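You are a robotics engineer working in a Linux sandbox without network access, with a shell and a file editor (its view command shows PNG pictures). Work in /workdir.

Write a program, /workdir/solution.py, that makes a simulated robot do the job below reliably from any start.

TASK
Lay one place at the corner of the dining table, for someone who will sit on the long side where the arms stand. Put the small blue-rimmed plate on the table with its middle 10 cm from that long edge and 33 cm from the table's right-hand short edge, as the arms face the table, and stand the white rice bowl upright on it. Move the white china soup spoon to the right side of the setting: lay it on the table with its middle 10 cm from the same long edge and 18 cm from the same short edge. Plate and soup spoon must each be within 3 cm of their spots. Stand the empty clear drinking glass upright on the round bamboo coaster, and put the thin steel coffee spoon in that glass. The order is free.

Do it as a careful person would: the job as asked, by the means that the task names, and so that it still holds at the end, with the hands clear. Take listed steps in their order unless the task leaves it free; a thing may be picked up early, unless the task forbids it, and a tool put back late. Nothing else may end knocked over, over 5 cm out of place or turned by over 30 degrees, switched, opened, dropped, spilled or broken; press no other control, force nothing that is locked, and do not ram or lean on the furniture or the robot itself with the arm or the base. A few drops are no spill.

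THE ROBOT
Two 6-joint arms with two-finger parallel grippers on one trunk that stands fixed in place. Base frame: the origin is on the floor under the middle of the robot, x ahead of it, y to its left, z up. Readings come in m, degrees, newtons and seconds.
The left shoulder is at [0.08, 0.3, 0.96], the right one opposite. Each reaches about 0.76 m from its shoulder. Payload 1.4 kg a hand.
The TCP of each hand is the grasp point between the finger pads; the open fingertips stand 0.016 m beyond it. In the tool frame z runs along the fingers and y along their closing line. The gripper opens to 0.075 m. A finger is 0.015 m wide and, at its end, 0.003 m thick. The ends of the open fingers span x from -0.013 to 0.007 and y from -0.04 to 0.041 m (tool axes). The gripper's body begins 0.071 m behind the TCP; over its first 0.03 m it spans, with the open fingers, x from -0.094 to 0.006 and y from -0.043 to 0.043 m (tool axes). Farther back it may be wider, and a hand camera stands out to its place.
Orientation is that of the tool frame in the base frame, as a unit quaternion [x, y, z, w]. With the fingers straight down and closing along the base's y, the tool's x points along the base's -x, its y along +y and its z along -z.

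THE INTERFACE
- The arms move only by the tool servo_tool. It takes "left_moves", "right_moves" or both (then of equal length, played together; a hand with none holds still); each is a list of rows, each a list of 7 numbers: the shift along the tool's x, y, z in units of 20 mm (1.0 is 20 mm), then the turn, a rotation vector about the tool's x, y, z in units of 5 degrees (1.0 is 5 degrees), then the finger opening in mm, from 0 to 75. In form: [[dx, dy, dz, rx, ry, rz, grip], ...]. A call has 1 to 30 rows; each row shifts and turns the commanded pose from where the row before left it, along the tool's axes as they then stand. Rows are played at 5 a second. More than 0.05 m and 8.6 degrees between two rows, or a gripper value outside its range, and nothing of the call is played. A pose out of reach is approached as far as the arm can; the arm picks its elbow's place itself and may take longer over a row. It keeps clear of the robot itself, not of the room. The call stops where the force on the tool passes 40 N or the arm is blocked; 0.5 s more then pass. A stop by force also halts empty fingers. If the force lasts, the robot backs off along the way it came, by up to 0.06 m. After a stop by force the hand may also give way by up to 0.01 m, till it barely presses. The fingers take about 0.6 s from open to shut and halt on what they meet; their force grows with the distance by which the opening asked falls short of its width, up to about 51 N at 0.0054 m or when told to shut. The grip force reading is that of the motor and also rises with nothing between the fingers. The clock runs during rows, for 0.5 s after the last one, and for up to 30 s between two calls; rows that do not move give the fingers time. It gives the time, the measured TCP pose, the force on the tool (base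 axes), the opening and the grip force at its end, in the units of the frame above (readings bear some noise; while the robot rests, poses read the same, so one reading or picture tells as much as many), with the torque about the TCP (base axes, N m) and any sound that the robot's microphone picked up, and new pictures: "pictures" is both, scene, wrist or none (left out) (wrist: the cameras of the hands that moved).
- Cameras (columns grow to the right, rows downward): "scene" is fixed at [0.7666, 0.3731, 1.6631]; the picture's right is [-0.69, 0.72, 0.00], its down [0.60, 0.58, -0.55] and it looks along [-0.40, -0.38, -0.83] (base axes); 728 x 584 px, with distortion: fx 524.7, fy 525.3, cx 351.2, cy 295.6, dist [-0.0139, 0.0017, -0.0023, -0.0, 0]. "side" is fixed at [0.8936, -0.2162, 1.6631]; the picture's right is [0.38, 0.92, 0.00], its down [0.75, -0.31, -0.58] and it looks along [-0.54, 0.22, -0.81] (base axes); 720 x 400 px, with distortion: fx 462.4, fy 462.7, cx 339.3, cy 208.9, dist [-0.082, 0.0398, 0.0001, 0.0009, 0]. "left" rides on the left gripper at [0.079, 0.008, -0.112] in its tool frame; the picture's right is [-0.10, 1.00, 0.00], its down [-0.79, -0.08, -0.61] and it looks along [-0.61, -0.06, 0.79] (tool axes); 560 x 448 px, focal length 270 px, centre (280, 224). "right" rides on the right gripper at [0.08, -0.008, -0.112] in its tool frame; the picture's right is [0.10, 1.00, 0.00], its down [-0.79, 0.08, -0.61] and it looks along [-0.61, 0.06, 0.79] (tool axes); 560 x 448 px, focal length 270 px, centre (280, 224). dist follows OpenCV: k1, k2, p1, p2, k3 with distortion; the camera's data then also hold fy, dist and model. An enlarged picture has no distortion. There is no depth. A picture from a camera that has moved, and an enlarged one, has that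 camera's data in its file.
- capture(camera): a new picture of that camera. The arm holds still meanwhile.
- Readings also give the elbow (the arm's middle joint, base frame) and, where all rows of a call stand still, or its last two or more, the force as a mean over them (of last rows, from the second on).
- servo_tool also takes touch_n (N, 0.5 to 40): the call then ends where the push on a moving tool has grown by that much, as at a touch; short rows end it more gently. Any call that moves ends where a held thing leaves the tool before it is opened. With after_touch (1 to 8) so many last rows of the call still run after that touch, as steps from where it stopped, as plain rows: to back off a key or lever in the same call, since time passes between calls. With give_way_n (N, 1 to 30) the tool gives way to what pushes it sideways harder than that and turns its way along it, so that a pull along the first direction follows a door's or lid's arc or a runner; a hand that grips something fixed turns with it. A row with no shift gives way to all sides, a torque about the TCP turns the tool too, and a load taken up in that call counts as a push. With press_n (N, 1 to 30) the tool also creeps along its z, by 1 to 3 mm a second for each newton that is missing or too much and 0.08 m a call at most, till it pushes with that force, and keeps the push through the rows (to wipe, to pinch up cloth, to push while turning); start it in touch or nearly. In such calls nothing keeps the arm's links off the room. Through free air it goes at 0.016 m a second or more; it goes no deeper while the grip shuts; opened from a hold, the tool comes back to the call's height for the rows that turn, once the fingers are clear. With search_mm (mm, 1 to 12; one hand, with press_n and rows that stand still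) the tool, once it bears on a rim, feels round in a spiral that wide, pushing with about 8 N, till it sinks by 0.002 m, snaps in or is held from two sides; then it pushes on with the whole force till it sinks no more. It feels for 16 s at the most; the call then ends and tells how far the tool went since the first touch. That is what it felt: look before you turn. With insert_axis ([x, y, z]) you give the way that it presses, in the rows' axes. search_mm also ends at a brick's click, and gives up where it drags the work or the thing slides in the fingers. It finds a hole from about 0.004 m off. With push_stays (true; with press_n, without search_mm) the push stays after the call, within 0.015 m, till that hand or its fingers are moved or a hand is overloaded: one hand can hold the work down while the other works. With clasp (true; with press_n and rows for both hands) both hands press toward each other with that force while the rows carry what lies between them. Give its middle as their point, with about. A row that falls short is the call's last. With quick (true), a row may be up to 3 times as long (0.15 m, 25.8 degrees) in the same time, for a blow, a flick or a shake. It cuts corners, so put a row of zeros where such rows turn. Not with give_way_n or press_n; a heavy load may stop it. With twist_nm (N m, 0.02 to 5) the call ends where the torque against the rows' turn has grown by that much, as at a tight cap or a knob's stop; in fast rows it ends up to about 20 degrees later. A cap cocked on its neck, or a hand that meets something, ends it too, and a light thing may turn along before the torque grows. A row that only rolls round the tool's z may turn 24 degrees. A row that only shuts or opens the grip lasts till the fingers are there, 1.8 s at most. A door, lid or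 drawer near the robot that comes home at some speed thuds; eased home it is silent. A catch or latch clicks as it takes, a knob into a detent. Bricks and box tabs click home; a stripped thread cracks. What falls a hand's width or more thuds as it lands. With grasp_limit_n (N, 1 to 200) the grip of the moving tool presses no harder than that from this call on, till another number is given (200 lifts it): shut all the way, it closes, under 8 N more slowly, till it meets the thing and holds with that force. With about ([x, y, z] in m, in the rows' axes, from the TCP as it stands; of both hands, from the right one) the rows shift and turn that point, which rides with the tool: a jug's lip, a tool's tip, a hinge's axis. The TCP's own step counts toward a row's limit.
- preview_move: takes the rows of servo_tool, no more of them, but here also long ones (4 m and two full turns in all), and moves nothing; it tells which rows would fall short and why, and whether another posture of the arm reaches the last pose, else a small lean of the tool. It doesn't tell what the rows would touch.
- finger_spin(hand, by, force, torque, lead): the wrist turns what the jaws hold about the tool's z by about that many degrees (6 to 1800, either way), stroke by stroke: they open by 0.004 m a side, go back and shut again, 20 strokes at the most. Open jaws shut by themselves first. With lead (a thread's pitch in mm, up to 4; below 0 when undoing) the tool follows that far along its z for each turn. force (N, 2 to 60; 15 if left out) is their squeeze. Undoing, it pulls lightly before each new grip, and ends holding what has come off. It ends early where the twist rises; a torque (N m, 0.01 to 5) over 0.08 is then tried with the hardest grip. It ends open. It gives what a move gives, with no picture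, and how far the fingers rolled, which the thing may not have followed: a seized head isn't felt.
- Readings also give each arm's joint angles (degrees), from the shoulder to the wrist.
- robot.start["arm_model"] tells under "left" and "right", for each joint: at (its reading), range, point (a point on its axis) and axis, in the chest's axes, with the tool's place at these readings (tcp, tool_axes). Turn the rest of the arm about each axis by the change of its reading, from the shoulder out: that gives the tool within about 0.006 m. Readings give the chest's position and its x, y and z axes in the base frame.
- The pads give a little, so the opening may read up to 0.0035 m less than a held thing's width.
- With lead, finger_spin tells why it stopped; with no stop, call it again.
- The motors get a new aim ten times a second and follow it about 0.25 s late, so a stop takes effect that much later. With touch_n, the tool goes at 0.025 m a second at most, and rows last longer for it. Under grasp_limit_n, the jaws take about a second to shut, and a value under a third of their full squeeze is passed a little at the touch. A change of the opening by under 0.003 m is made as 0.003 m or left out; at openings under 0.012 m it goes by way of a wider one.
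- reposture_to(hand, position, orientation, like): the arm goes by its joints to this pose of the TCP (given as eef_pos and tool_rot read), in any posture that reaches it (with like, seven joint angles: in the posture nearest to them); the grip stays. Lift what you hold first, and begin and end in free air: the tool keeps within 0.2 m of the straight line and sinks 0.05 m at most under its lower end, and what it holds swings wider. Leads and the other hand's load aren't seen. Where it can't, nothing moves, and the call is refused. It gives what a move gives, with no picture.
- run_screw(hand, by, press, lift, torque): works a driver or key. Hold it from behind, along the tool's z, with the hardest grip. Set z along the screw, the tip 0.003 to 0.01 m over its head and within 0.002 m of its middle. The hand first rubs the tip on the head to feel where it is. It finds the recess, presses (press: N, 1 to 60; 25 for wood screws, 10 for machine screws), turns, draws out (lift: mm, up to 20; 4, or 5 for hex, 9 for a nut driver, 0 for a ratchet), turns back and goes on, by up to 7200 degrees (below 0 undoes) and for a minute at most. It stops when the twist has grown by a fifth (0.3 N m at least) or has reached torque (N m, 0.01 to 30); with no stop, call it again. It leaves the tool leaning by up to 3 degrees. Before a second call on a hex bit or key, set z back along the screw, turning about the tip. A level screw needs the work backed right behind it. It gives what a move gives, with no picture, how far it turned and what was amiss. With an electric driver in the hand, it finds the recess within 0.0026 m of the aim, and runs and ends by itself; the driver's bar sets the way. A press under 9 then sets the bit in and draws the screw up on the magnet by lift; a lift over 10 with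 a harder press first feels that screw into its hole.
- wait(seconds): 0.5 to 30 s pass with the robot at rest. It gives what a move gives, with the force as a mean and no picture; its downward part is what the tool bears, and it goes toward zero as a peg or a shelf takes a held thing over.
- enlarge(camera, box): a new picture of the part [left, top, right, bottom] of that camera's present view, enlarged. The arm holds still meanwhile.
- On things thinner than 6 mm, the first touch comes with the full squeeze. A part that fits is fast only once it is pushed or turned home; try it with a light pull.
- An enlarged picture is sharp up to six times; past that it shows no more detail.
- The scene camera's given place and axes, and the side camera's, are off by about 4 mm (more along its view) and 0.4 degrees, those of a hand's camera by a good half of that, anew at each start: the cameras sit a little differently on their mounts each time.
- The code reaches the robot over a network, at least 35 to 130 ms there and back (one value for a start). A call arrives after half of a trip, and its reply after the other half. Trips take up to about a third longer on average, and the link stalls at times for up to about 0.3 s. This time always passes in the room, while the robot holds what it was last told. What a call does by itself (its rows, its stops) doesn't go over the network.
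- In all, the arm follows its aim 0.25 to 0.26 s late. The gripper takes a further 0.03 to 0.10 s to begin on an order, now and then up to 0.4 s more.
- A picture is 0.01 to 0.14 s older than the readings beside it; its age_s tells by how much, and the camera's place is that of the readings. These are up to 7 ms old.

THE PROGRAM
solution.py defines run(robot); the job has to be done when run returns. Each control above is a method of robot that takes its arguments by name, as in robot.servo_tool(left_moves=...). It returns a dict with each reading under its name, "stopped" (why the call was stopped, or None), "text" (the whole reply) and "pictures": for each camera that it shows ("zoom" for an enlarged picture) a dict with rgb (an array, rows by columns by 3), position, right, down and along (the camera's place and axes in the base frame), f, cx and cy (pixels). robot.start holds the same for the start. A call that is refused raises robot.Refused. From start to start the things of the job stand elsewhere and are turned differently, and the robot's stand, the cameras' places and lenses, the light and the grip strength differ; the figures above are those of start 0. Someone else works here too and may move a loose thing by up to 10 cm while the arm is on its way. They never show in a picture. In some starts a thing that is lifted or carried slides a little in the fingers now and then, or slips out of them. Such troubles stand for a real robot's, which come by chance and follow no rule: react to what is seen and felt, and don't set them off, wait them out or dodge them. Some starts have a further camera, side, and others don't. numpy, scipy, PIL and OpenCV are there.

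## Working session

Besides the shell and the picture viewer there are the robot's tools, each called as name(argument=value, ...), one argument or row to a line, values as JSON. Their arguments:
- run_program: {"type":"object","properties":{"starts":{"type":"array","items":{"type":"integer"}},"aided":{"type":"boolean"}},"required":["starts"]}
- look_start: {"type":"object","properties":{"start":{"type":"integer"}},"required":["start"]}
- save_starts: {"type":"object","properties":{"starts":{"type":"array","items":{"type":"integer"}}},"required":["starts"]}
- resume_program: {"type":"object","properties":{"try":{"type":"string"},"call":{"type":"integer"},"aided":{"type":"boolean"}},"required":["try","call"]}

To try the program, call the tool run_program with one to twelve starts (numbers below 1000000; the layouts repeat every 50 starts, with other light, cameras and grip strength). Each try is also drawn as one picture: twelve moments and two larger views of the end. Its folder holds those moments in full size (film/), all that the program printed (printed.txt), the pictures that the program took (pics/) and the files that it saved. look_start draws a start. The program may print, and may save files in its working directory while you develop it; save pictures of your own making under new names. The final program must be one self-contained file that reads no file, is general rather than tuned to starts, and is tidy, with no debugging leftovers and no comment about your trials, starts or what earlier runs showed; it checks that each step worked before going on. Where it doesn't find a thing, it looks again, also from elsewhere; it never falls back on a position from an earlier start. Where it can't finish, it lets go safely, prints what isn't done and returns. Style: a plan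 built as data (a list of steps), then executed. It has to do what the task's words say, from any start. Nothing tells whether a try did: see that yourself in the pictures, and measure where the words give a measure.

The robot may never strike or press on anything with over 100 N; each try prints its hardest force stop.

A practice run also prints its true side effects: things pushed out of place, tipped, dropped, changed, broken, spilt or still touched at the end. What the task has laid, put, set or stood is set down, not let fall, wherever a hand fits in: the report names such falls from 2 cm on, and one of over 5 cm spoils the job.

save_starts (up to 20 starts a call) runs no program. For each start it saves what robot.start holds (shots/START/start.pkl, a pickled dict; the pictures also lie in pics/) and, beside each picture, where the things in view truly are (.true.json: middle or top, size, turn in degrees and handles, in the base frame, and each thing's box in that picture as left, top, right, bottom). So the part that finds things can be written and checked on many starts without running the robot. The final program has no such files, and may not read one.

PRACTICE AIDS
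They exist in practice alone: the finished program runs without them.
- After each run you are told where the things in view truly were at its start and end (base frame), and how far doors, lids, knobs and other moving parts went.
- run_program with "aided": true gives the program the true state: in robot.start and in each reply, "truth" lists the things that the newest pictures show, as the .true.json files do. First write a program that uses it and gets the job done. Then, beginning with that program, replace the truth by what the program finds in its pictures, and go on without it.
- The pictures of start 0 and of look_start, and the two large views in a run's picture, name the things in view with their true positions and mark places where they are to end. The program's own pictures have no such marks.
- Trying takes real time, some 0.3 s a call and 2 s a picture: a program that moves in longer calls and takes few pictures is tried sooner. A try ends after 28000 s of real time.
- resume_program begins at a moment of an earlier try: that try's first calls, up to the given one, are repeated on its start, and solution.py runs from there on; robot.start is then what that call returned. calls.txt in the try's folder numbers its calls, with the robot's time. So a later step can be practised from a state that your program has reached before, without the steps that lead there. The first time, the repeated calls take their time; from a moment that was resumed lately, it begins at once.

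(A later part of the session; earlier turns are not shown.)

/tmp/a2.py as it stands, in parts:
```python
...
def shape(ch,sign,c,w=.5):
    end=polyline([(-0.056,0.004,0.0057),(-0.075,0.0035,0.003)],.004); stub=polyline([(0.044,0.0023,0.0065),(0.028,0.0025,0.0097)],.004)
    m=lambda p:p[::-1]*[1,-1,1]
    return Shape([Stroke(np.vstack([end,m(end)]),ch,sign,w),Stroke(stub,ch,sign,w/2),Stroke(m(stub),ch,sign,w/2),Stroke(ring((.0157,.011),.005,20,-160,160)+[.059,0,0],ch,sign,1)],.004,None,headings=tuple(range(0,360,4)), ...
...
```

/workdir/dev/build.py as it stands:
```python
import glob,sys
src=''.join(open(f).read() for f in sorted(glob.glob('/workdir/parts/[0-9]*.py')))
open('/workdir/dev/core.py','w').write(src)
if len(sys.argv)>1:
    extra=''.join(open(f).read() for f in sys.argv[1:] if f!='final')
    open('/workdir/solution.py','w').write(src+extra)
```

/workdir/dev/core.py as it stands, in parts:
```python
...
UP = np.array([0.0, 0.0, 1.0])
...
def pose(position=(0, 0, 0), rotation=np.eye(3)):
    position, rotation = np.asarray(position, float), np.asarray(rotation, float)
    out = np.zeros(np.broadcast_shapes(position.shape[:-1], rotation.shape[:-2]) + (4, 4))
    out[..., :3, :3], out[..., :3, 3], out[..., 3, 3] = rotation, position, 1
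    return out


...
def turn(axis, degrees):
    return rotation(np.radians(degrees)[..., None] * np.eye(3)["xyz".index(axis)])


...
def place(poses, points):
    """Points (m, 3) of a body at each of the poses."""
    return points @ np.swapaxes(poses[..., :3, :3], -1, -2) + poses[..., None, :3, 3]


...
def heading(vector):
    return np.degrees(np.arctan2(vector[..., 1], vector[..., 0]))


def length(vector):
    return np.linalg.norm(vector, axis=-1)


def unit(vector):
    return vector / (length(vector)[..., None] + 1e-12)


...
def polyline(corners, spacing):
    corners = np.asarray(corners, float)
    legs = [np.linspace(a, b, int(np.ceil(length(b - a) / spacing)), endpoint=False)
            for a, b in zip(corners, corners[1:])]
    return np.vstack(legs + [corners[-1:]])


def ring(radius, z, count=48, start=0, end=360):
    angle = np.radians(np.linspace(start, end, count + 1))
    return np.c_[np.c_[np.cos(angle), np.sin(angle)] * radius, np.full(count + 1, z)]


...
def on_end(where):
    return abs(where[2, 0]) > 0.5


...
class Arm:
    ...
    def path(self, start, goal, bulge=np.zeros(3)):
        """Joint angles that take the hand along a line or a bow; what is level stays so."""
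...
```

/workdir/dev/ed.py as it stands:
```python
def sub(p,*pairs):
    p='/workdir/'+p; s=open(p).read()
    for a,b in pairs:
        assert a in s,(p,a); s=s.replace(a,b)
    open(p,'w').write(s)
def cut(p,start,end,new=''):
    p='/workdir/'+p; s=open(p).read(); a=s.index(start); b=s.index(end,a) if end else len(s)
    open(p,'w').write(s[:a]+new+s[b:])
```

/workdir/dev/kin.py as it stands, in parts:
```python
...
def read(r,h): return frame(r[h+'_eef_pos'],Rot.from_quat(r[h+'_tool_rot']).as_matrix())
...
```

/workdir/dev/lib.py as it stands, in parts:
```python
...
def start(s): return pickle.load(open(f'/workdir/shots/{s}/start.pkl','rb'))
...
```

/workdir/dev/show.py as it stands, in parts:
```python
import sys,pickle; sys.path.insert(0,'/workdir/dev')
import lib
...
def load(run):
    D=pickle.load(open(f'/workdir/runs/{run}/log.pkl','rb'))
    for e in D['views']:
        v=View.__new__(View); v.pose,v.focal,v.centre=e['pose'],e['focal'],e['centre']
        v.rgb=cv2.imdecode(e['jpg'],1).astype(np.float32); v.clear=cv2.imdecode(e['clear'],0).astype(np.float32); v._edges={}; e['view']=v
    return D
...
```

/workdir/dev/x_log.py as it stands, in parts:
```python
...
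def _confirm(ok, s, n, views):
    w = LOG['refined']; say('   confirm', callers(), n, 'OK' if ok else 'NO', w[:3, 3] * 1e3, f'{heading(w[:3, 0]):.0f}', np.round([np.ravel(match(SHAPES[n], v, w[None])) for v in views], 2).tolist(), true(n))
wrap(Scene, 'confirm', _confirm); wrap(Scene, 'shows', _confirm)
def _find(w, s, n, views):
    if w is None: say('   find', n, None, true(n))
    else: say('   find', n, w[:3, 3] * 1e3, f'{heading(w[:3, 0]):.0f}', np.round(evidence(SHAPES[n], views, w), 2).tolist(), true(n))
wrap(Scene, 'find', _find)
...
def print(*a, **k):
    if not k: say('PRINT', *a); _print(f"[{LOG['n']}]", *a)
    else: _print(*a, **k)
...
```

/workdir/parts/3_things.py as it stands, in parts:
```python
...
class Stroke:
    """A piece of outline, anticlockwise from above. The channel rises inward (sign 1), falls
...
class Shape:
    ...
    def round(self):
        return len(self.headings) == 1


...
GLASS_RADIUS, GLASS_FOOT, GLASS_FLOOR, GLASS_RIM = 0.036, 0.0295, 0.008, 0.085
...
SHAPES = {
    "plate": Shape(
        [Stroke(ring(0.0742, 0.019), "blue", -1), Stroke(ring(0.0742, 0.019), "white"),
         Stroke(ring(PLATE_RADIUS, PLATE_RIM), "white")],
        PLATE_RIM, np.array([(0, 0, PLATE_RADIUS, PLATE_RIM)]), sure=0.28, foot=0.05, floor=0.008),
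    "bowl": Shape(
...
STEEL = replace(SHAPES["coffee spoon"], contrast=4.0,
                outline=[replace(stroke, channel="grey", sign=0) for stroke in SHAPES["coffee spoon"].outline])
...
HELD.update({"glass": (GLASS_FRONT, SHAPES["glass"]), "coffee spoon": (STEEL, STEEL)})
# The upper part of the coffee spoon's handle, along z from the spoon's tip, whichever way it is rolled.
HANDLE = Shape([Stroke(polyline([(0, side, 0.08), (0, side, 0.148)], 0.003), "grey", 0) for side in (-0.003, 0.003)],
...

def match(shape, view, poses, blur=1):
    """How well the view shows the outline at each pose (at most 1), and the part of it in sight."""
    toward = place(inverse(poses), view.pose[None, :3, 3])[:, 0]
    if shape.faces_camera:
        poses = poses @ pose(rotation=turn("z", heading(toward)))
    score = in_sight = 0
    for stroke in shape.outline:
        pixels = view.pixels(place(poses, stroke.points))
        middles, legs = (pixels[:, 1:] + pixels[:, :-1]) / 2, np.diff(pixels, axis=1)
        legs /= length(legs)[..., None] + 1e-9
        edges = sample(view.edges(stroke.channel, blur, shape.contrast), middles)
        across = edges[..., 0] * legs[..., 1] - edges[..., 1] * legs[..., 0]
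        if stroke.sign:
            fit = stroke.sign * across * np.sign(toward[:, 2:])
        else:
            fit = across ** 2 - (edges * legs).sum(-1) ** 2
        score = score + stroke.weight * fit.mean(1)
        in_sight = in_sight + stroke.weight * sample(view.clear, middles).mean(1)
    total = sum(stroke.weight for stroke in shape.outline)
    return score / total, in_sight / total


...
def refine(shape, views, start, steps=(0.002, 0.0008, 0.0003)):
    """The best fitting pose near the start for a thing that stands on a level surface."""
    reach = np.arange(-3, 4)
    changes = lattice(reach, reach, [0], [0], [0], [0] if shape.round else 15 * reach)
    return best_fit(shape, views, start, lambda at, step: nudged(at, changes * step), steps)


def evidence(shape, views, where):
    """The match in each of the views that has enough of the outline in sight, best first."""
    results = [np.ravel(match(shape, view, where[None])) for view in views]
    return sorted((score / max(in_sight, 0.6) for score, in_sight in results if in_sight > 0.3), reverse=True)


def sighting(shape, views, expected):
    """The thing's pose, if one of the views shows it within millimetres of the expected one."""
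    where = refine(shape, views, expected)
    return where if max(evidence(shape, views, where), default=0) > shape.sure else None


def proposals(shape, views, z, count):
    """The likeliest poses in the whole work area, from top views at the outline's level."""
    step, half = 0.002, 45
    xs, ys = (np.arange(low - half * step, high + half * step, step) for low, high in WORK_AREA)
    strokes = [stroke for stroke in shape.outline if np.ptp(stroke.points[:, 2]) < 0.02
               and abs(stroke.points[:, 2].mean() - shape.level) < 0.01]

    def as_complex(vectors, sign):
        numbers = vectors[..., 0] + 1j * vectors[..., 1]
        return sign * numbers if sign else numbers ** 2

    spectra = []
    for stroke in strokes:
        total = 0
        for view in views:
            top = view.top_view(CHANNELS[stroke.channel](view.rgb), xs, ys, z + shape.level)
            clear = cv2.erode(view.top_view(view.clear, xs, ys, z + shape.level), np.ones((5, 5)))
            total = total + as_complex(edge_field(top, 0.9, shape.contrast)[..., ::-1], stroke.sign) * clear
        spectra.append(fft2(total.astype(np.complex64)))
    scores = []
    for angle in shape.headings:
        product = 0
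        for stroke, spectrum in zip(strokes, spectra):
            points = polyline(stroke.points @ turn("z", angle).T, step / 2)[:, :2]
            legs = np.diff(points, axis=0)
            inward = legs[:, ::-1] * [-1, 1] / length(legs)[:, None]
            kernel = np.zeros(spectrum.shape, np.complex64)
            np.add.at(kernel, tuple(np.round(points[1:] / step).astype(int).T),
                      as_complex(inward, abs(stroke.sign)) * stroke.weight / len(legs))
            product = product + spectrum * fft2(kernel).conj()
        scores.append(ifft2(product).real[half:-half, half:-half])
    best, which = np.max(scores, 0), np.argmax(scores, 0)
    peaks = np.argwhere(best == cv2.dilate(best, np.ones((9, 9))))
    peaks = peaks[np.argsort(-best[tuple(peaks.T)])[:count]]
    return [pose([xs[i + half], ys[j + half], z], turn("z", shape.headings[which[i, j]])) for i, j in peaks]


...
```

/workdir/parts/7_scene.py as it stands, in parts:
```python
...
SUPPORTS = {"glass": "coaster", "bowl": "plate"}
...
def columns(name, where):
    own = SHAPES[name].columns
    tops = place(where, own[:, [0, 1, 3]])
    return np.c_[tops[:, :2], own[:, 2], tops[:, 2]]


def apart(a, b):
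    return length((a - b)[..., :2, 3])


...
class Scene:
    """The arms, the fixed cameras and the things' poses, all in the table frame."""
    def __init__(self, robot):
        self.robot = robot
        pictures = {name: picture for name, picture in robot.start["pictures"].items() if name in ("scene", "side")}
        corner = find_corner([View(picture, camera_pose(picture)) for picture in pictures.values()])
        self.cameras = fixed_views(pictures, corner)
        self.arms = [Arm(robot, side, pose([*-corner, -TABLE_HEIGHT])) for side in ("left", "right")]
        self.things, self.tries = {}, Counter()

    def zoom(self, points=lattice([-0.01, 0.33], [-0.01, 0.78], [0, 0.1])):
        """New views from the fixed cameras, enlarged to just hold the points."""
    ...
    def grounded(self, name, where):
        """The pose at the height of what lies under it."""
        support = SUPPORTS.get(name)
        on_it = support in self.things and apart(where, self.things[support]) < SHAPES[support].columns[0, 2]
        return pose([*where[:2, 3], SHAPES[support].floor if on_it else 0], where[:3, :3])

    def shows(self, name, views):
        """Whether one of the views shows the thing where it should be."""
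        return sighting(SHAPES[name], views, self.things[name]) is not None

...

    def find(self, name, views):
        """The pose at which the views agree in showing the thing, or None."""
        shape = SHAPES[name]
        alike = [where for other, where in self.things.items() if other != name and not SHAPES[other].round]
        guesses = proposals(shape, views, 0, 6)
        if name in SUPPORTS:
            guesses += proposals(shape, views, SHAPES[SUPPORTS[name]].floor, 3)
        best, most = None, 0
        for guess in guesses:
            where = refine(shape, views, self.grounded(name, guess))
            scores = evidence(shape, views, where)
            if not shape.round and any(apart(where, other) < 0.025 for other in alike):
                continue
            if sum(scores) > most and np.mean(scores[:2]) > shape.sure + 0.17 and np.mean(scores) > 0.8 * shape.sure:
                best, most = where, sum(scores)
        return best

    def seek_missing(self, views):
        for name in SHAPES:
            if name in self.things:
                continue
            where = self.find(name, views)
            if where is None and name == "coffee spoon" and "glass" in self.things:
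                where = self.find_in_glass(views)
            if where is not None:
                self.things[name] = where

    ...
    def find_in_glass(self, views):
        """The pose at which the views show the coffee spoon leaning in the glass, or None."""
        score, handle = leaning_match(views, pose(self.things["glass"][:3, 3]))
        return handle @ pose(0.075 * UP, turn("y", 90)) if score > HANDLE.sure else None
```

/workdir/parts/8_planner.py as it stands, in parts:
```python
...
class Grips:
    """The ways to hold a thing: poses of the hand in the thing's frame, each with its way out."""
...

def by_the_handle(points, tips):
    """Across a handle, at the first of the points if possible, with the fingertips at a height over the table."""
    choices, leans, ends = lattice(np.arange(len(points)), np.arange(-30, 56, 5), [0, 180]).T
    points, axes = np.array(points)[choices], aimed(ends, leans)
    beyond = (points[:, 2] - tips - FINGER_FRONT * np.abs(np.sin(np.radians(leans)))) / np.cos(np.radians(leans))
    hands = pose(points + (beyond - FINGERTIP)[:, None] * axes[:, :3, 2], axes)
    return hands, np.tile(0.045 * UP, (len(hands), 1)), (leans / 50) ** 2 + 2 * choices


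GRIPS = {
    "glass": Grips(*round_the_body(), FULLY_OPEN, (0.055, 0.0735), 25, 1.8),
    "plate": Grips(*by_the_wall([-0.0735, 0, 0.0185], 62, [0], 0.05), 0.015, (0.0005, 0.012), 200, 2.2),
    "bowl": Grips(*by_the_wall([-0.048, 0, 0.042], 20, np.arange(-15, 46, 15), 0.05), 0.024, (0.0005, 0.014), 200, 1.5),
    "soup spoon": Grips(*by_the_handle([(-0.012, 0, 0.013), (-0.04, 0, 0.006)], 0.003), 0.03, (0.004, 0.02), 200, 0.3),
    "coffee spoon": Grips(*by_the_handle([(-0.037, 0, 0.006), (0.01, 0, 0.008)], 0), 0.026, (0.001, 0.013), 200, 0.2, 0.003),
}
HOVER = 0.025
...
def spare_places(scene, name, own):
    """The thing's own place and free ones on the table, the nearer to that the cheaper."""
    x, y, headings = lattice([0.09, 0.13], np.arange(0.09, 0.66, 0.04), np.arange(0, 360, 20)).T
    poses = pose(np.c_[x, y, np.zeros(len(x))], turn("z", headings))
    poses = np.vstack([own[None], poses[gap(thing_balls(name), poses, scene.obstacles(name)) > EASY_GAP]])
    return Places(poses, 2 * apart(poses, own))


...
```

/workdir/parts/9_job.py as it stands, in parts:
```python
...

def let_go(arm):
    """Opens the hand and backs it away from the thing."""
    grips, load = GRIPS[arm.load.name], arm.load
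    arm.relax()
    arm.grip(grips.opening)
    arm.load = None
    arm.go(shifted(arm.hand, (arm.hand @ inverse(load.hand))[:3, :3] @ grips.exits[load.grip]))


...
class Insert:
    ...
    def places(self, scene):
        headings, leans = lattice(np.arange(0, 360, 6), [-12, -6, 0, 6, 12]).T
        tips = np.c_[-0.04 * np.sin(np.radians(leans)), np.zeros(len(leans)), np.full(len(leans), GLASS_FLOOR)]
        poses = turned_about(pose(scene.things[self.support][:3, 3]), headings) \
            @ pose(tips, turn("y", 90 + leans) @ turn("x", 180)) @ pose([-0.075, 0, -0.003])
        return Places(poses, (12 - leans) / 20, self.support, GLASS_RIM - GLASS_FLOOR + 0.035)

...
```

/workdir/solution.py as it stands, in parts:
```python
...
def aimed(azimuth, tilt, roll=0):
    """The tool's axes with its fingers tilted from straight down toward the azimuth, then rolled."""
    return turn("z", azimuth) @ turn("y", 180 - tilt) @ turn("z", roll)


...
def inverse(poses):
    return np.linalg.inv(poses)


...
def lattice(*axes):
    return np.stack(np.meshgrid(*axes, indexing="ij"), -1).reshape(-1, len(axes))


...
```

```bash
cd /workdir && cp -r parts /tmp/parts_021 && cat > /tmp/e1.py <<'E'
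import sys; sys.path.insert(0,'/workdir/dev')
from ed import *
sub('parts/3_things.py',
('''# The upper part of the coffee spoon's handle,''','''# The coffee spoon on its back lies on the flat of its handle, and only its two ends stand out.
ON_ITS_BACK = pose([0, 0, 0.0091], turn("y", -2.9) @ turn("x", 180))
OVERTURNED = replace(STEEL, level=0.004, sure=0.38, outline=[STEEL.outline[1]] + [
    Stroke(polyline(side, 0.004) * [1, sign, 1], "grey", 0, 0.25) for sign in (-1, 1)
    for side in ([(-0.075, 0.0035, 0.003), (-0.056, 0.004, 0.0057)], [(0.028, 0.0025, 0.0097), (0.044, 0.0023, 0.0065)])])
# The upper part of the coffee spoon's handle,'''),
('''def match(shape, view, poses, blur=1):''','''def on_its_back(where):
    return where[2, 2] < -0.9


def match(shape, view, poses, blur=1):'''),
('''def proposals(shape, views, z, count):
    """The likeliest poses in the whole work area, from top views at the outline's level."""
    step, half = 0.002, 45
''','''def proposals(shape, views, rest, count):
    """The likeliest poses in the whole work area for a thing that lies as in the rest pose."""
    step, half, level = 0.002, 45, place(rest, shape.level * UP[None])[0, 2]
'''),
('z + shape.level','level'),
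('polyline(stroke.points @ turn("z", angle).T, step / 2)','polyline(place(rest, stroke.points) @ turn("z", angle).T, step / 2)'),
('pose([xs[i + half], ys[j + half], z], turn("z", shape.headings[which[i, j]])) for','pose([xs[i + half], ys[j + half], 0], turn("z", shape.headings[which[i, j]])) @ rest for'),
)
E
python /tmp/e1.py; python dev/build.py; cat > /tmp/a3.py <<'E'
import sys,glob; sys.path.insert(0,'/workdir/dev')
from show import *
np.set_printoptions(precision=2,suppress=True,linewidth=200)
def cands(V,things):
    out=[]
    for g in proposals(OVERTURNED,V,ON_ITS_BACK,8):
        w=refine(OVERTURNED,V,g); s=evidence(OVERTURNED,V,w); out.append((np.mean(s[:2]),np.mean(s),w,s))
    return sorted(out,key=lambda o:-o[1])
for run in ['021_start12001','021_start4009','021_start39','021_start2003','021_start3005','020_start39','020_start35','021_start8022','021_start9025','019_start30']:
    D=load(run); E=D['views']
    for i,e in enumerate(E):
        if e['tag'].startswith('zoom') and i>4 and 'look_from' in E[i-1]['tag'] and 'glass' in e['things'] and e['n']>40:
            V=[x['view'] for x in E[i-4:i+2] if x['n']<=e['n']]; t=e['truth']['coffee spoon']; c=np.array(t['centre'])-[*D['corner'],.76]
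            print(run,e['n'],len(V),'true',(c*1e3).round(),t['yaw'],t['tilt'],' | '.join(f"{a:.2f} {b:.2f} ({w[0,3]*1e3:.0f} {w[1,3]*1e3:.0f} {heading(w[:3,0]):.0f})" for a,b,w,s in cands(V,e['things'])[:3]))
E
time python /tmp/a3.py
```

```text
021_start12001 94 6 true [121. 386.   3.] 142.0 177 0.67 0.57 (121 385 142) | 0.47 0.38 (123 568 -88) | 0.45 0.37 (94 476 -108)
021_start4009 82 6 true [113. 328.   5.] 91.0 0 0.67 0.61 (115 327 94) | 0.51 0.42 (119 233 90) | 0.49 0.39 (126 448 -103)
021_start4009 223 6 true [255. 353.  74.] 167.0 59 0.42 0.35 (120 232 89) | 0.39 0.30 (118 365 91) | 0.36 0.28 (118 299 91)
021_start39 76 6 true [ 39. 213.   5.] -83.0 0 0.71 0.62 (39 212 -83) | 0.48 0.37 (110 364 98) | 0.45 0.36 (110 409 -98)
021_start39 123 6 true [255. 365.  74.] -157.0 54 0.47 0.37 (110 364 98) | 0.46 0.36 (110 409 -98) | 0.47 0.33 (100 355 -109)
021_start2003 105 6 true [259. 354.  75.] 178.0 67 0.58 0.44 (314 587 -90) | 0.50 0.40 (126 505 84) | 0.47 0.36 (132 481 83)
021_start3005 110 6 true [250. 370.  75.] -154.0 64 0.54 0.38 (312 569 -92) | 0.42 0.32 (129 477 86) | 0.41 0.31 (121 234 88)
020_start39 122 5 true [ 50. 283.   5.] -95.0 0 0.61 0.51 (52 281 -95) | 0.51 0.43 (61 284 -106) | 0.48 0.40 (109 409 -98)
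020_start39 188 5 true [258. 359.  75.] -161.0 67 0.47 0.39 (109 408 -98) | 0.40 0.34 (121 316 88) | 0.52 0.34 (99 355 -110)
020_start35 86 5 true [252. 368.  75.] -147.0 73 0.55 0.47 (317 587 -86) | 0.47 0.40 (129 506 81) | 0.47 0.38 (119 494 90)
021_start8022 112 6 true [250. 371.  74.] -138.0 59 0.56 0.42 (308 557 92) | 0.48 0.35 (125 506 85) | 0.45 0.32 (120 233 89)
021_start9025 147 6 true [256. 354.  75.] 159.0 69 0.45 0.38 (79 432 82) | 0.48 0.32 (124 460 -23) | 0.39 0.31 (108 467 99)
019_start30 106 6 true [257. 359.  75.] 171.0 68 0.59 0.45 (314 585 -91) | 0.45 0.38 (120 496 91) | 0.43 0.34 (119 568 -86)
019_start30 127 6 true [257. 359.  75.] 171.0 68 0.56 0.44 (314 585 -91) | 0.45 0.38 (120 494 91) | 0.43 0.37 (122 568 -88)
real	0m32.794s
user	0m39.237s
sys	0m1.787s
```

```bash
cd /workdir && python - <<'E'
import sys; sys.path.insert(0,'/workdir/dev')
from ed import *
sub('parts/3_things.py',('inward = legs[:, ::-1] * [-1, 1] / length(legs)[:, None]','inward = unit(legs[:, ::-1] * [-1, 1]) * np.sign(rest[2, 2])'))
E
python dev/build.py; cat > /tmp/a3.py <<'E'
import sys,glob; sys.path.insert(0,'/workdir/dev')
from show import *
np.set_printoptions(precision=2,suppress=True,linewidth=200)
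def shape(hc,hs,oc,c,w):
    end=polyline([(-0.056,0.004,0.0057),(-0.075,0.0035,0.003)],.004); stub=polyline([(0.044,0.0023,0.0065),(0.028,0.0025,0.0097)],.004)
    m=lambda p:p[::-1]*[1,-1,1]
    return Shape([Stroke(np.vstack([end,m(end)]),hc,hs,w),Stroke(stub,hc,hs,w/2),Stroke(m(stub),hc,hs,w/2)]+[Stroke(ring((.0157,.011),.005,20,-160,160)+[.059,0,0],ch,s,1/len(oc)) for ch,s in oc],.004,None,headings=tuple(range(0,360,4)),contrast=c)
SS=[shape('white',1,[('grey',0)],4,.5),shape('white',1,[('grey',0)],4,.8),shape('white',1,[('white',0)],6,.8),shape('white',1,[('white',1)],6,.5)]
def cands(S,V):
    out=[]
    for g in proposals(S,V,ON_ITS_BACK,6):
        w=refine(S,V,g); s=evidence(S,V,w); out.append((np.mean(s[:2]),np.mean(s),w,s))
    return sorted(out,key=lambda o:-o[1])
for run in ['021_start12001','021_start4009','021_start39','021_start2003','020_start39','020_start35','021_start9025','019_start30']:
    D=load(run); E=D['views']
    for i,e in enumerate(E):
        if e['tag'].startswith('zoom') and i>4 and 'look_from' in E[i-1]['tag'] and 'glass' in e['things'] and e['n']>40:
            V=[x['view'] for x in E[i-4:i+2] if x['n']<=e['n']]; t=e['truth']['coffee spoon']; c=np.array(t['centre'])-[*D['corner'],.76]
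            print(run[-6:],e['n'],t['tilt'],' || '.join(' | '.join(f"{a:.2f} {b:.2f} ({w[0,3]*1e3:.0f} {w[1,3]*1e3:.0f})" for a,b,w,s in cands(S,V)[:1+(t['tilt']>170)]) for S in SS))
E
time python /tmp/a3.py
```

```text
t12001 94 177 0.70 0.64 (122 385) | 0.53 0.37 (70 478) || 0.76 0.66 (122 385) | 0.49 0.36 (70 478) || 0.73 0.63 (122 385) | 0.49 0.34 (69 478) || 0.75 0.59 (123 383) | 0.50 0.45 (69 389)
rt4009 82 0 0.65 0.46 (112 328) || 0.47 0.41 (116 225) || 0.61 0.39 (112 328) || 0.70 0.55 (112 327)
rt4009 223 59 0.54 0.28 (283 319) || 0.41 0.26 (192 378) || 0.36 0.22 (193 378) || 0.45 0.41 (29 424)
tart39 76 0 0.64 0.58 (39 212) || 0.64 0.56 (39 212) || 0.61 0.54 (39 212) || 0.60 0.56 (40 212)
tart39 123 54 0.39 0.28 (68 245) || 0.42 0.27 (191 381) || 0.39 0.24 (281 313) || 0.61 0.45 (65 246)
rt2003 105 67 0.40 0.29 (193 343) || 0.42 0.31 (193 343) || 0.40 0.28 (193 343) || 0.38 0.33 (46 546)
tart39 122 0 0.55 0.45 (52 283) || 0.61 0.50 (53 282) || 0.57 0.48 (53 282) || 0.64 0.50 (52 282)
tart39 188 67 0.37 0.28 (190 382) || 0.39 0.31 (192 380) || 0.34 0.26 (192 380) || 0.63 0.48 (66 248)
tart35 86 73 0.34 0.28 (207 394) || 0.38 0.31 (207 394) || 0.32 0.27 (200 388) || 0.49 0.39 (49 281)
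rt9025 147 69 0.28 0.22 (52 431) || 0.36 0.23 (234 428) || 0.40 0.23 (267 304) || 0.39 0.33 (56 432)
tart30 106 68 0.35 0.26 (38 471) || 0.32 0.24 (38 471) || 0.30 0.22 (38 471) || 0.57 0.36 (45 369)
tart30 127 68 0.39 0.29 (80 419) || 0.37 0.31 (109 515) || 0.33 0.29 (109 514) || 0.47 0.41 (73 412)
real	1m11.057s
user	1m36.301s
sys	0m1.949s
```

```bash
cd /workdir && cat > /tmp/e2.py <<'E'
import sys; sys.path.insert(0,'/workdir/dev')
from ed import *
cut('parts/3_things.py','OVERTURNED = replace','# The upper part','''ENDS = [polyline([(-0.056, 0.004, 0.0057), (-0.075, 0.0035, 0.003), (-0.075, -0.0035, 0.003), (-0.056, -0.004, 0.0057)], 0.004),
        polyline([(0.044, 0.0023, 0.0065), (0.028, 0.0025, 0.0097)], 0.004),
        polyline([(0.028, -0.0025, 0.0097), (0.044, -0.0023, 0.0065)], 0.004)]
OVERTURNED = replace(STEEL, level=0.004, sure=0.42, outline=[STEEL.outline[1]] + [
    Stroke(points, "white", weight=weight) for points, weight in zip(ENDS, (0.8, 0.4, 0.4))])
''')
sub('parts/3_things.py',('''def match(shape, view, poses, blur=1):''','''def shape_at(name, where):
    return OVERTURNED if on_its_back(where) else SHAPES[name]


def match(shape, view, poses, blur=1):'''))
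sub('parts/7_scene.py',
('''        self.things, self.tries = {}, Counter()
''','''        self.things, self.tries = {}, Counter()
        self.spoon_over_glass = False    # whether the coffee spoon was there when a hand last had it
'''),
('''        support = SUPPORTS.get(name)
        on_it = support in self.things and apart(where, self.things[support]) < SHAPES[support].columns[0, 2]
        return pose([*where[:2, 3], SHAPES[support].floor if on_it else 0], where[:3, :3])
''','''        support = SUPPORTS.get(name)
        if support is None:
            return where
        on_it = support in self.things and apart(where, self.things[support]) < SHAPES[support].columns[0, 2]
        return pose([*where[:2, 3], SHAPES[support].floor if on_it else 0], where[:3, :3])
'''),
('sighting(SHAPES[name], views, self.things[name])','sighting(shape_at(name, self.things[name]), views, self.things[name])'),
('''    def find(self, name, views):
        """The pose at which the views agree in showing the thing, or None."""
        shape = SHAPES[name]
''','''    def find(self, name, views, rest=pose()):
        """The pose at which the views agree in showing the thing, lying as in the rest pose, or None."""
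        shape = shape_at(name, rest)
'''),
('proposals(shape, views, 0, 6)','proposals(shape, views, rest, 6)'),
('proposals(shape, views, SHAPES[SUPPORTS[name]].floor, 3)','proposals(shape, views, pose(SHAPES[SUPPORTS[name]].floor * UP), 3)'),
('''            if where is None and name == "coffee spoon" and "glass" in self.things:
                where = self.find_in_glass(views)
''','''            if where is None and name == "coffee spoon" and self.spoon_over_glass and "glass" in self.things:
                where = self.find_in_glass(views)
            if where is None and name == "coffee spoon" and self.tries[name]:
                where = self.find(name, views, ON_ITS_BACK)
'''))
sub('parts/8_planner.py',
('''def by_the_handle(points, tips):
    """Across a handle, at the first of the points if possible, with the fingertips at a height over the table."""
''','''def by_the_handle(points, tips, rest=pose()):
    """Across the handle of a spoon in the rest pose, at the first of the points if possible, with the
    fingertips at a height over the table."""
'''),
('points, axes = np.array(points)[choices], aimed(ends, leans)','points, axes = place(rest, np.array(points))[choices], aimed(ends, leans)'),
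('''    return hands, np.tile(0.045 * UP, (len(hands), 1)), (leans / 50) ** 2 + 2 * choices
''','''    return inverse(rest) @ hands, np.tile(0.045 * rest[2, :3], (len(hands), 1)), (leans / 50) ** 2 + 2 * choices


def either(*ways):
    return map(np.concatenate, zip(*ways))
'''),
('''    "coffee spoon": Grips(*by_the_handle([(-0.037, 0, 0.006), (0.01, 0, 0.008)], 0), 0.026, (0.001, 0.013), 200, 0.2, 0.003),
''','''    "coffee spoon": Grips(*either(by_the_handle([(-0.037, 0, 0.006), (0.01, 0, 0.008)], 0),
                                  by_the_handle([(-0.067, 0, 0.003)], 0, ON_ITS_BACK)),
                          0.026, (0.001, 0.013), 200, 0.2, 0.003),
'''),
('''    poses = pose(np.c_[x, y, np.zeros(len(x))], turn("z", headings))
''','''    poses = pose(np.c_[x, y, np.zeros(len(x))], turn("z", headings)) @ (ON_ITS_BACK if on_its_back(own) else pose())
'''))
sub('parts/9_job.py',
('''def let_go(arm):
    """Opens the hand and backs it away from the thing."""
    grips, load = GRIPS[arm.load.name], arm.load
''','''def let_go(scene, arm):
    """Opens the hand and backs it away from the thing."""
    grips, load = GRIPS[arm.load.name], arm.load
    if load.name == "coffee spoon" and "glass" in scene.things:
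        scene.spoon_over_glass = apart(arm.hand @ inverse(load.hand), scene.things["glass"]) < 2 * GLASS_RADIUS
'''),
('    let_go(arm)','    let_go(scene, arm)'),
('''        headings, leans = lattice(np.arange(0, 360, 6), [-12, -6, 0, 6, 12]).T
''','''        headings, leans = lattice(np.arange(0, 360, 6), [-12, -6, 0, 6, 12]).T
        roll = 0 if on_its_back(scene.things[self.name]) else 180
'''),
('turn("x", 180)) @ pose([-0.075','turn("x", roll)) @ pose([-0.075'))
sub('dev/x_log.py',('def _find(w, s, n, views):','def _find(w, s, n, views, *a):'),("evidence(SHAPES[n], views, w)","evidence(shape_at(n, w), views, w)"),("np.ravel(match(SHAPES[n], v, w[None]))","np.ravel(match(shape_at(n, w), v, w[None]))"))
E
python /tmp/e2.py; python dev/build.py
cat > dev/mkresume.py <<'E'
"""python dev/mkresume.py RUN CALL [extra python executed after Scene init]: writes dev/x_resume.py (resume with both hands open and parked)"""
import sys,pickle,numpy as np
run,n=sys.argv[1],int(sys.argv[2])
S=pickle.load(open(f"/workdir/shots/{run.split('start')[-1]}/start.pkl",'rb')); D=pickle.load(open(f'/workdir/runs/{run}/log.pkl','rb'))
st={s['side']:[s[k].tolist() for k in('aim','lead','sag')] for s in D['sends'] if s['n']<=n}
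import json
keep=json.loads(json.dumps({k:S[k] for k in('arm_model','chest position','chest axes')},default=lambda o:o.tolist()))
open('/workdir/dev/x_resume.py','w').write(f'''
_run3 = run
_init0 = Scene.__init__
def _init(s, robot):
    _init0(s, robot)
    for a in s.arms:
        if a.side in {st!r}: a.aim, a.lead, a.sag = map(np.array, {st!r}[a.side])
    {sys.argv[3] if len(sys.argv)>3 else 'pass'}
Scene.__init__ = _init
def run(robot):
    pics = {{}}
    for c in ('left', 'right', 'side', 'scene'): r = robot.capture(camera=c); pics.update(r['pictures'])
    robot.start = {{**robot.wait(seconds=0.5), **{keep!r}, 'pictures': pics, 'truth': r.get('truth')}}
    _run3(robot)
''')
E
python dev/mkresume.py 021_start12001 80 's.tries["coffee spoon"] = 1' && python dev/build.py dev/x_log.py dev/x_resume.py && python -c "import ast;ast.parse(open('solution.py').read())" && python dev/t_plan.py 1 2 | tail -12 | cut -c1-200
```

```text
 1 | glass r 0.1 t50 z3 | coffee r 0.3 t5 z22 | soup s r 0.5 t25 z3 h12 | plate l 1.0 t62 z2 | bowl r 1.5 t20 z4  2s
 2 | glass l 0.1 t50 z3 | coffee r 0.5 t10 z22 | soup s r 0.7 t30 z3 h18 | plate l 1.0 t62 z2 | bowl r 1.5 t20 z4  2s
```

resume_program(
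  try="021_start12001",
  call=80,
  aided=true,
)

```text
start 12001: the program ran to its end; ended at 361 s after 222 calls; force stops 0; side effects: none; picture: runs/023_start12001/film.png
truly, at the start (base frame, m): small plate middle [0.566, 0.178, 0.771], turned 89.0 degrees; dining table top [0.495, 0.62, 0.76], turned 0.0 degrees; child rice bowl middle [0.582, -0.2, 0.788], turned 0.0 degrees; china spoon middle [0.433, 0.114, 0.769], turned 90.0 degrees; juice glass middle [0.585, -0.326, 0.803], turned 48.0 degrees; bamboo coaster middle [0.6, -0.02, 0.763], turned 0.0 degrees; coffee spoon middle [0.469, -0.041, 0.765], turned 136.0 degrees; mangosteen middle [0.71, -0.29, 0.782], turned 0.0 degrees; guava middle [0.71, -0.18, 0.793], turned 0.0 degrees; filled dough ball middle [0.715, 0.17, 0.78], turned 0.0 degrees; stone mortar middle [0.75, 0.33, 0.796], turned 0.0 degrees; tea cup middle [0.685, -0.04, 0.783], turned 80.0 degrees; tea cup middle [0.685, 0.03, 0.783], turned 0.0 degrees; table gas stove knob middle [0.735, 0.548, 0.808], turned to 0.0 degrees (shut 0.0, open 150.0); gas lock lever middle [0.766, 0.534, 0.853], turned to 90.0 degrees (shut 0.0, open 90.0)
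truly, at the end (base frame, m): small plate middle [0.456, -0.046, 0.771], turned 59.0 degrees; dining table top [0.495, 0.62, 0.76], turned 0.0 degrees; child rice bowl middle [0.464, -0.049, 0.796], turned -3.0 degrees; china spoon middle [0.458, -0.2, 0.769], turned 17.0 degrees; juice glass middle [0.602, -0.013, 0.809], turned 71.0 degrees; bamboo coaster middle [0.6, -0.02, 0.763], turned 0.0 degrees; coffee spoon middle [0.617, -0.007, 0.834], turned -156.0 degrees
truly, parts that move: table gas stove knob turns from 0 (shut) to 150 (open) degrees: 0 at the start, 0 to 0 on the way, 0 at the end; gas lock lever turns from 0 (shut) to 90 (open) degrees: 90 at the start, 90 to 90 on the way, 90 at the end; scale needle turns from 0 (shut) to 360 (open) degrees: 0.2 at the start, 0.2 to 0.2 on the way, 0.2 at the end; scale pan slides from -2 (shut) to 22 (open) mm: 0 at the start, 0 to 0 on the way, 0 at the end
[217] The place is laid.
```

```bash
cd /workdir && grep -v " look \|confirm survey\|confirm notice" runs/023_start12001/log.txt | sed -n '1,62p' | sed 's/   */ /g' | cut -c1-190; grep leaning runs/023_start12001/log.txt
```

```text
[ 0 101.5] corner [ 358. -380.] [ 360. -380.]
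[ 3 105.0] l travel<look_from_above<survey at [ 28.7 599.6 190.5] miss [-1.4 -0.4 0.5] [-0.4 0. -0.7] w 74.9 F [-5.5, 2.9, -0.8]
[ 5 107.4] l travel<look_from_above<survey at [ 57.3 480.5 191.2] miss [-2.7 0.5 1.2] [ 0. -0. -0.1] w 74.9 F [-0.1, 0.1, 2.5]
[ 7 111.2] l travel<park<look_from_above at [-47.6 783.5 259.1] miss [ 0.1 2.3 -0.1] [-0.2 0.3 -0.4] w 74.9 F [2.0, -0.5, 0.6]
[ 8 113.4] r travel<look_from_above<survey at [ 29.4 100. 188.7] miss [-0.6 0.1 -1.3] [0.1 0.4 0. ] w 74.9 F [-7.4, -0.4, -3.1]
[ 10 116.0] r travel<look_from_above<survey at [ 58.8 240.3 188.9] miss [-1.2 0.3 -1.1] [-0.1 0.3 0.2] w 74.9 F [-1.0, -0.4, 1.7]
[ 12 119.3] r travel<park<look_from_above at [-48. -20.8 257.6] miss [-0.3 0.3 -1.6] [0. 0.4 0.2] w 74.9 F [-4.8, 2.4, -4.1]
[ 14 119.3] find plate [206. 556.8 0. ] 0 [0.69, 0.66, 0.66, 0.63, 0.62, 0.62] true@14 [206. 558. 11.] yaw 89.0 tilt 0 foot 0
[ 14 119.3] find bowl [219.2 180. 0. ] 0 [0.94, 0.9, 0.85, 0.82, 0.8, 0.79] true@14 [222. 180. 28.] yaw 0.0 tilt 0 foot 0
[ 14 119.3] find coaster [236. 360.6 0. ] 0 [0.62, 0.59, 0.54, 0.52, 0.35, 0.28] true@14 [240. 360. 3.] yaw 0.0 tilt 0 foot 0
[ 14 119.3] find glass [241.5 365.7 6. ] 0 [0.7, 0.64, 0.63, 0.58, 0.46, 0.22] true@14 [242. 367. 49.] yaw 71.0 tilt 0 foot 6
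[ 14 119.3] find soup spoon [ 73.2 492.7 0. ] 90 [0.93, 0.92, 0.9, 0.86, 0.85] true@14 [ 73. 494. 9.] yaw 90.0 tilt 0 foot 0
[ 14 119.3] find coffee spoon None true@14 [121. 386. 3.] yaw 142.0 tilt 177 foot -6
[ 14 119.3] find coffee spoon [121.2 384.8 9.1] 142 [0.8, 0.75, 0.73, 0.6, 0.56, 0.49] true@14 [121. 386. 3.] yaw 142.0 tilt 177 foot -6
[ 14 119.3] PLAN coffee spoon None
[ 14 119.3] PLAN soup spoon right cost 0.7 direct q [ 46.1 62. 55.6 41.9 75. -43.2] -> [ 15.1 29. 118.1 6.2 90.7 -4.8]
[ 15 129.5] r grip 0.03 w 30.7 N 0.1 at [-48.5 -21.6 258.3]
[ 16 134.5] r travel<take<take at [ 71.5 477.2 65.4] miss [-1.6 -0.4 0.8] [-0.3 -0.3 0.1] w 30.7 F [-8.2, -8.5, -0.6]
[ 19 134.5] confirm take<take<run soup spoon OK [ 73.2 493.5 0. ] 90 [[0.82, 0.92], [0.86, 1.0], [0.87, 1.0]] true@19 [ 73. 494. 9.] yaw 90.0 tilt 0 foot 0
[ 20 136.7] r go<take<take at [ 71.9 476.6 45.6] miss [-1.2 -1.8 -0.9] [-0.5 0.2 -0.1] w 30.7 F [-4.3, -3.2, 0.7]
[ 21 136.7] confirm take<take<run soup spoon OK [ 73.2 491.9 0. ] 90 [[0.77, 0.88]] true@21 [ 73. 494. 9.] yaw 90.0 tilt 0 foot 0
[ 22 138.7] r go<take<take at [ 73.7 478.2 20.7] miss [ 0.6 -0.2 1.1] [-0.2 0.1 -0.2] w 30.7 F [0.3, 0.6, 1.9]
[ 23 139.9] r grip 0 w 10.9 N 57.6 at [ 73.1 477.8 17. ]
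[ 24 142.0] MOVED coffee spoon since 23 [ 0. -2. 11.] yaw 142.0 142.0 tilt 163
[ 24 142.0] r go<take<take at [ 73.3 476.7 39.3] miss [ 0.2 -1.7 -5.3] [-0.4 0.4 -0. ] w 10.9 F [-5.9, -5.0, -2.3]
[ 25 143.4] r go<settle<take at [ 73.3 478.9 41.8] miss [ 0.2 0.5 -2.8] [-0.3 -0.1 0.1] w 10.9 F [4.2, 3.4, -0.8]
[ 28 143.4] firm soup spoon [-0.9 0.4 -1.7] -> [-1.1 0.4 -2. ] best 1.13
[ 29 146.1] MOVED coffee spoon since 28 [ -8. -8. -12.] yaw 142.0 150.0 tilt 177
[ 29 146.1] r carry<put<run at [ 49.1 398.4 42.3] miss [-1. 1. 0.] [-0.1 -0.1 -0. ] w 10.9 F [5.1, 4.2, -1.9]
[ 32 146.1] firm soup spoon [-2.6 0.5 -2.5] -> [-2.3 0.5 -2.7] best 1.40
[ 33 149.4] r carry<put<run at [ 56.9 248.4 44.8] miss [-0.4 0.2 1.1] [ 0.2 -0.3 -0.1] w 10.9 F [3.7, 3.0, -1.9]
[ 36 149.4] firm soup spoon [-1.9 1.6 -2.1] -> [-1.5 1.6 -2.5] best 1.34
[ 37 152.1] r carry<put<run at [ 85.7 176.4 45.9] miss [-0.8 0.6 1.6] [-0. -0.3 0.2] w 10.9 F [-4.4, -0.9, -0.3]
[ 40 152.1] firm soup spoon [-1.6 1.8 -2.2] -> [-1.6 1.6 -2.1] best 1.47
[ 42 152.1] find coffee spoon None true@42 [114. 376. 3.] yaw 150.0 tilt 177 foot -6
[ 43 155.5] r go<set_down<put at [ 83.9 174.7 17.4] miss [-1.8 -0.6 -0.2] [-0.2 0. -0.2] w 10.9 F [-2.5, 0.1, 2.3]
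[ 44 157.1] r press<set_down<put at [ 83.3 174.8 16.6] miss [11.3 2.9 7.8] [ 0.7 -2.6 0. ] w 10.9 F [0.1, 0.5, 3.4]
[ 44 157.1] sank 0.9
[ 46 159.9] r grip 0.03 w 29.7 N 0.1 at [ 83.4 175.2 16.9]
[ 47 162.3] r go<let_go<set_down at [ 83.7 174.8 59.9] miss [ 0.2 -0.5 -2. ] [-0.1 0.1 -0.1] w 29.7 F [-0.3, 0.4, -2.3]
[ 48 164.1] r go<park<free_hand at [ 83.2 174.6 128.9] miss [-0.5 -0.1 -1.1] [ 0. 0. -0.1] w 29.7 F [-0.1, -0.3, -3.7]
[ 49 167.1] r travel<park<free_hand at [-46.9 -20.6 259. ] miss [ 0.7 0.5 -0.2] [-0.1 -0.2 -0.1] w 74.9 F [-1.9, 1.5, -4.2]
[ 52 170.0] l travel<look_from_above<survey at [ 28.9 599.1 190.7] miss [-1.1 -0.9 0.7] [-0.1 -0. -0.8] w 74.9 F [-4.0, 1.7, -1.7]
[ 54 172.4] l travel<look_from_above<survey at [ 58.6 481.1 191.4] miss [-1.4 1.1 1.4] [ 0.1 0.1 -0.2] w 74.9 F [-3.2, 1.1, 1.9]
[ 56 176.0] l travel<park<look_from_above at [-47.8 784.4 257.5] miss [-0.2 3.2 -1.7] [-0. 0.3 -0.1] w 74.9 F [-2.7, -2.5, -4.1]
[ 57 178.2] r travel<look_from_above<survey at [ 28.8 100.9 188.1] miss [-1.3 0.9 -1.9] [0. 0.2 0.4] w 74.9 F [-1.1, -0.4, 0.0]
[ 59 180.7] r travel<look_from_above<survey at [ 59.7 240.7 188.1] miss [-0.3 0.7 -1.9] [-0.3 0.2 0.3] w 74.9 F [0.8, 1.3, 2.6]
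[ 61 184.0] r travel<park<look_from_above at [-49. -21.2 256.3] miss [-1.3 -0.1 -2.9] [ 0.2 0.2 -0.1] w 74.9 F [-3.0, 1.8, -3.6]
[ 63 184.0] find coffee spoon None true@63 [114. 376. 3.] yaw 150.0 tilt 177 foot -6
[ 63 184.0] find coffee spoon [114. 375.5 9.1] 151 [0.88, 0.86, 0.76, 0.68, 0.57, 0.48] true@63 [114. 376. 3.] yaw 150.0 tilt 177 foot -6
[ 63 184.0] PLAN coffee spoon left cost 3.7 RELAY q [36.6 54.8 78.7 8.2 94.9 4.3] -> [ 37.7 52. 83.7 7.8 76. -18.8]
[ 64 191.5] l grip 0.026 w 26.1 N 0.0 at [-48.1 784.9 257.4]
[ 65 196.1] l travel<take<take at [158.7 348. 62.6] miss [-4.2 -0.1 2.1] [ 0.1 0.1 -0.3] w 26.1 F [-6.7, 4.7, 1.4]
[ 68 196.1] confirm take<take<run coffee spoon OK [115.4 375.5 9.1] 150 [[0.3, 0.31], [0.73, 1.0], [0.59, 1.0]] true@68 [114. 376. 3.] yaw 150.0 tilt 177 foot -6
[ 69 198.3] l go<take<take at [163.6 347.8 47.1] miss [-0.5 0. 4.6] [-0.2 -0.1 -0.3] w 26.1 F [-3.8, 2.3, 0.6]
[ 70 199.5] l go<settle<take at [163.5 346.1 44.5] miss [-0.6 -1.6 2. ] [-0.3 -0.1 0.1] w 26.1 F [-3.3, 3.0, 1.7]
[ 71 200.9] l go<settle<take at [163.6 347.8 42.8] miss [-0.5 0.1 0.4] [ 0.1 0.1 -0.4] w 26.1 F [-3.7, 3.5, 1.5]
[ 72 200.9] confirm take<take<run coffee spoon OK [114.8 375.4 9.1] 150 [[0.3, 0.31]] true@72 [114. 376. 3.] yaw 150.0 tilt 177 foot -6
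[ 73 203.1] l go<take<take at [162.6 348. 15.8] miss [-1.5 0.2 3.4] [-0.1 -0. -0.1] w 26.1 F [-7.0, 6.2, 3.5]
[ 74 204.3] l grip 0 w 6.3 N 58.2 at [163.9 347.1 16.3]
[ 75 206.7] l go<take<take at [163.1 349.6 34.7] miss [-1. 1.8 -5.8] [0.3 0.2 0.3] w 6.3 F [-0.3, -1.2, -3.0]
[ 76 208.1] l go<settle<take at [162.3 348. 37.4] miss [-1.8 0.2 -3.1] [ 0.3 0.3 -0.5] w 6.3 F [3.7, -1.9, -4.1]
[144 289.2]    leaning 0.51 heading -155 tilt 53 true@144 [257. 373.  74.] yaw -156.0 tilt 120 foot 7
```

View /workdir/runs/023_start12001/film.png

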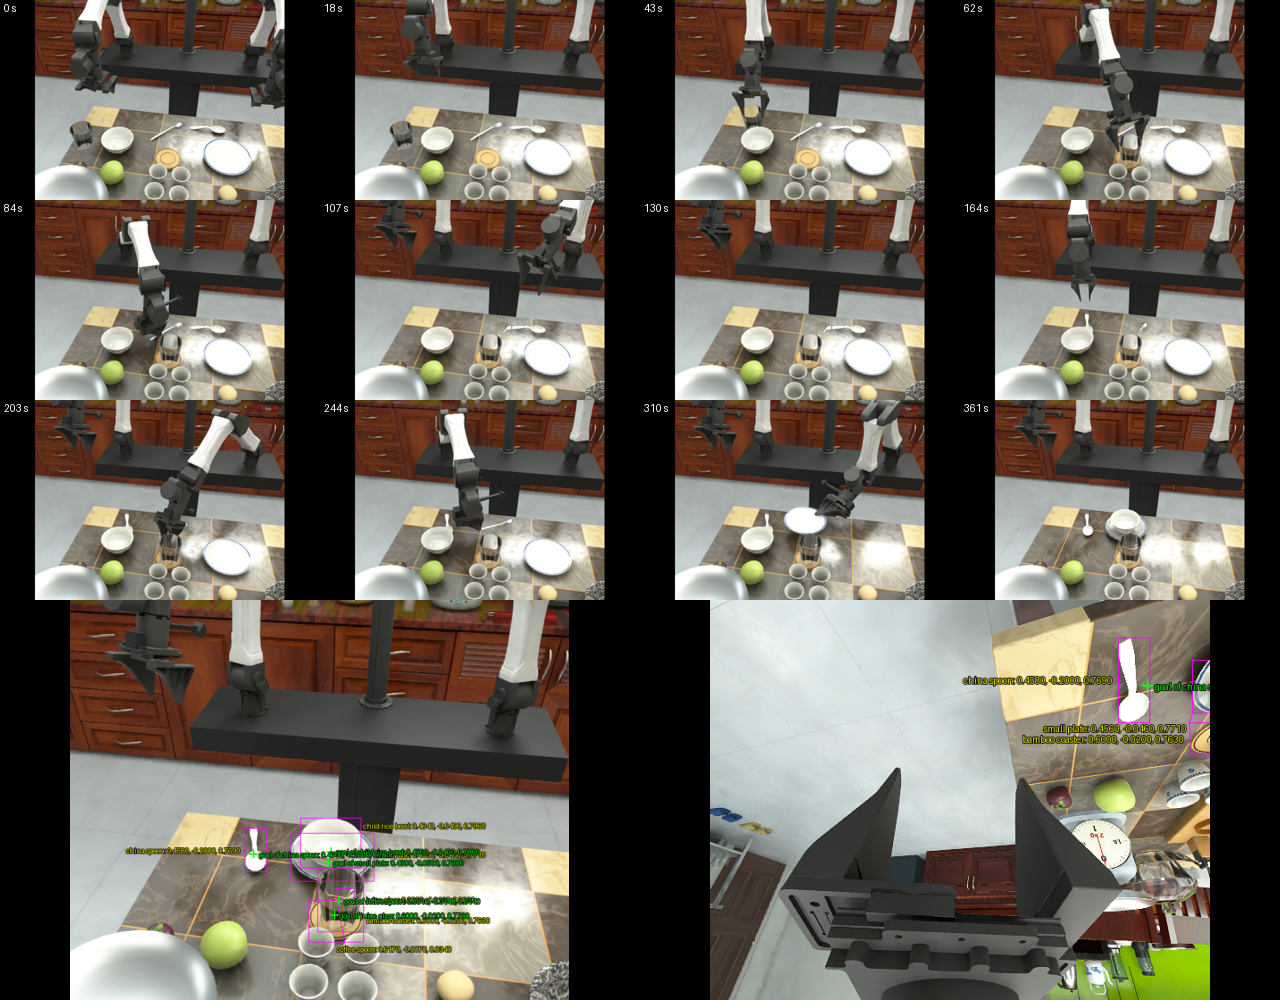

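```bash
cd /workdir && cat > /tmp/e3.py <<'E'
import sys; sys.path.insert(0,'/workdir/dev')
from ed import *
sub('parts/8_planner.py',('[(-0.067, 0, 0.003)], 0, ON_ITS_BACK','[(-0.067, 0, 0.003), (0.035, 0, 0.008)], 0, ON_ITS_BACK'))
sub('parts/9_job.py',('''    if load.name == "coffee spoon" and "glass" in scene.things:
        scene.spoon_over_glass = apart(arm.hand @ inverse(load.hand), scene.things["glass"]) < 2 * GLASS_RADIUS
''','''    if load.name == "coffee spoon" and "glass" in scene.things:
        where = arm.hand @ inverse(load.hand)
        scene.spoon_over_glass = on_end(where) and apart(where, scene.things["glass"]) < 2 * GLASS_RADIUS
'''))
E
python /tmp/e3.py; python dev/build.py dev/x_log.py dev/x_resume.py
```

```text
(no output)
```

resume_program(
  try="021_start12001",
  call=80,
  aided=true,
)

```text
start 12001: the program ran to its end; ended at 346 s after 216 calls; force stops 0; side effects: none; picture: runs/024_start12001/film.png
truly, at the start (base frame, m): small plate middle [0.566, 0.178, 0.771], turned 89.0 degrees; dining table top [0.495, 0.62, 0.76], turned 0.0 degrees; child rice bowl middle [0.582, -0.2, 0.788], turned 0.0 degrees; china spoon middle [0.433, 0.114, 0.769], turned 90.0 degrees; juice glass middle [0.585, -0.326, 0.803], turned 48.0 degrees; bamboo coaster middle [0.6, -0.02, 0.763], turned 0.0 degrees; coffee spoon middle [0.469, -0.041, 0.765], turned 136.0 degrees; mangosteen middle [0.71, -0.29, 0.782], turned 0.0 degrees; guava middle [0.71, -0.18, 0.793], turned 0.0 degrees; filled dough ball middle [0.715, 0.17, 0.78], turned 0.0 degrees; stone mortar middle [0.75, 0.33, 0.796], turned 0.0 degrees; tea cup middle [0.685, -0.04, 0.783], turned 80.0 degrees; tea cup middle [0.685, 0.03, 0.783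], turned 0.0 degrees; table gas stove knob middle [0.735, 0.548, 0.808], turned to 0.0 degrees (shut 0.0, open 150.0); gas lock lever middle [0.766, 0.534, 0.853], turned to 90.0 degrees (shut 0.0, open 90.0)
truly, at the end (base frame, m): small plate middle [0.457, -0.049, 0.771], turned 59.0 degrees; dining table top [0.495, 0.62, 0.76], turned 0.0 degrees; child rice bowl middle [0.459, -0.05, 0.796], turned -3.0 degrees; china spoon middle [0.461, -0.197, 0.769], turned 18.0 degrees; juice glass middle [0.602, -0.013, 0.809], turned 71.0 degrees; bamboo coaster middle [0.6, -0.02, 0.763], turned 0.0 degrees; coffee spoon middle [0.615, -0.024, 0.835], turned 154.0 degrees
truly, parts that move: table gas stove knob turns from 0 (shut) to 150 (open) degrees: 0 at the start, 0 to 0 on the way, 0 at the end; gas lock lever turns from 0 (shut) to 90 (open) degrees: 90 at the start, 90 to 90 on the way, 90 at the end; scale needle turns from 0 (shut) to 360 (open) degrees: 0.2 at the start, 0.2 to 0.2 on the way, 0.2 at the end; scale pan slides from -2 (shut) to 22 (open) mm: 0 at the start, 0 to 0 on the way, 0 at the end
[211] The place is laid.
```

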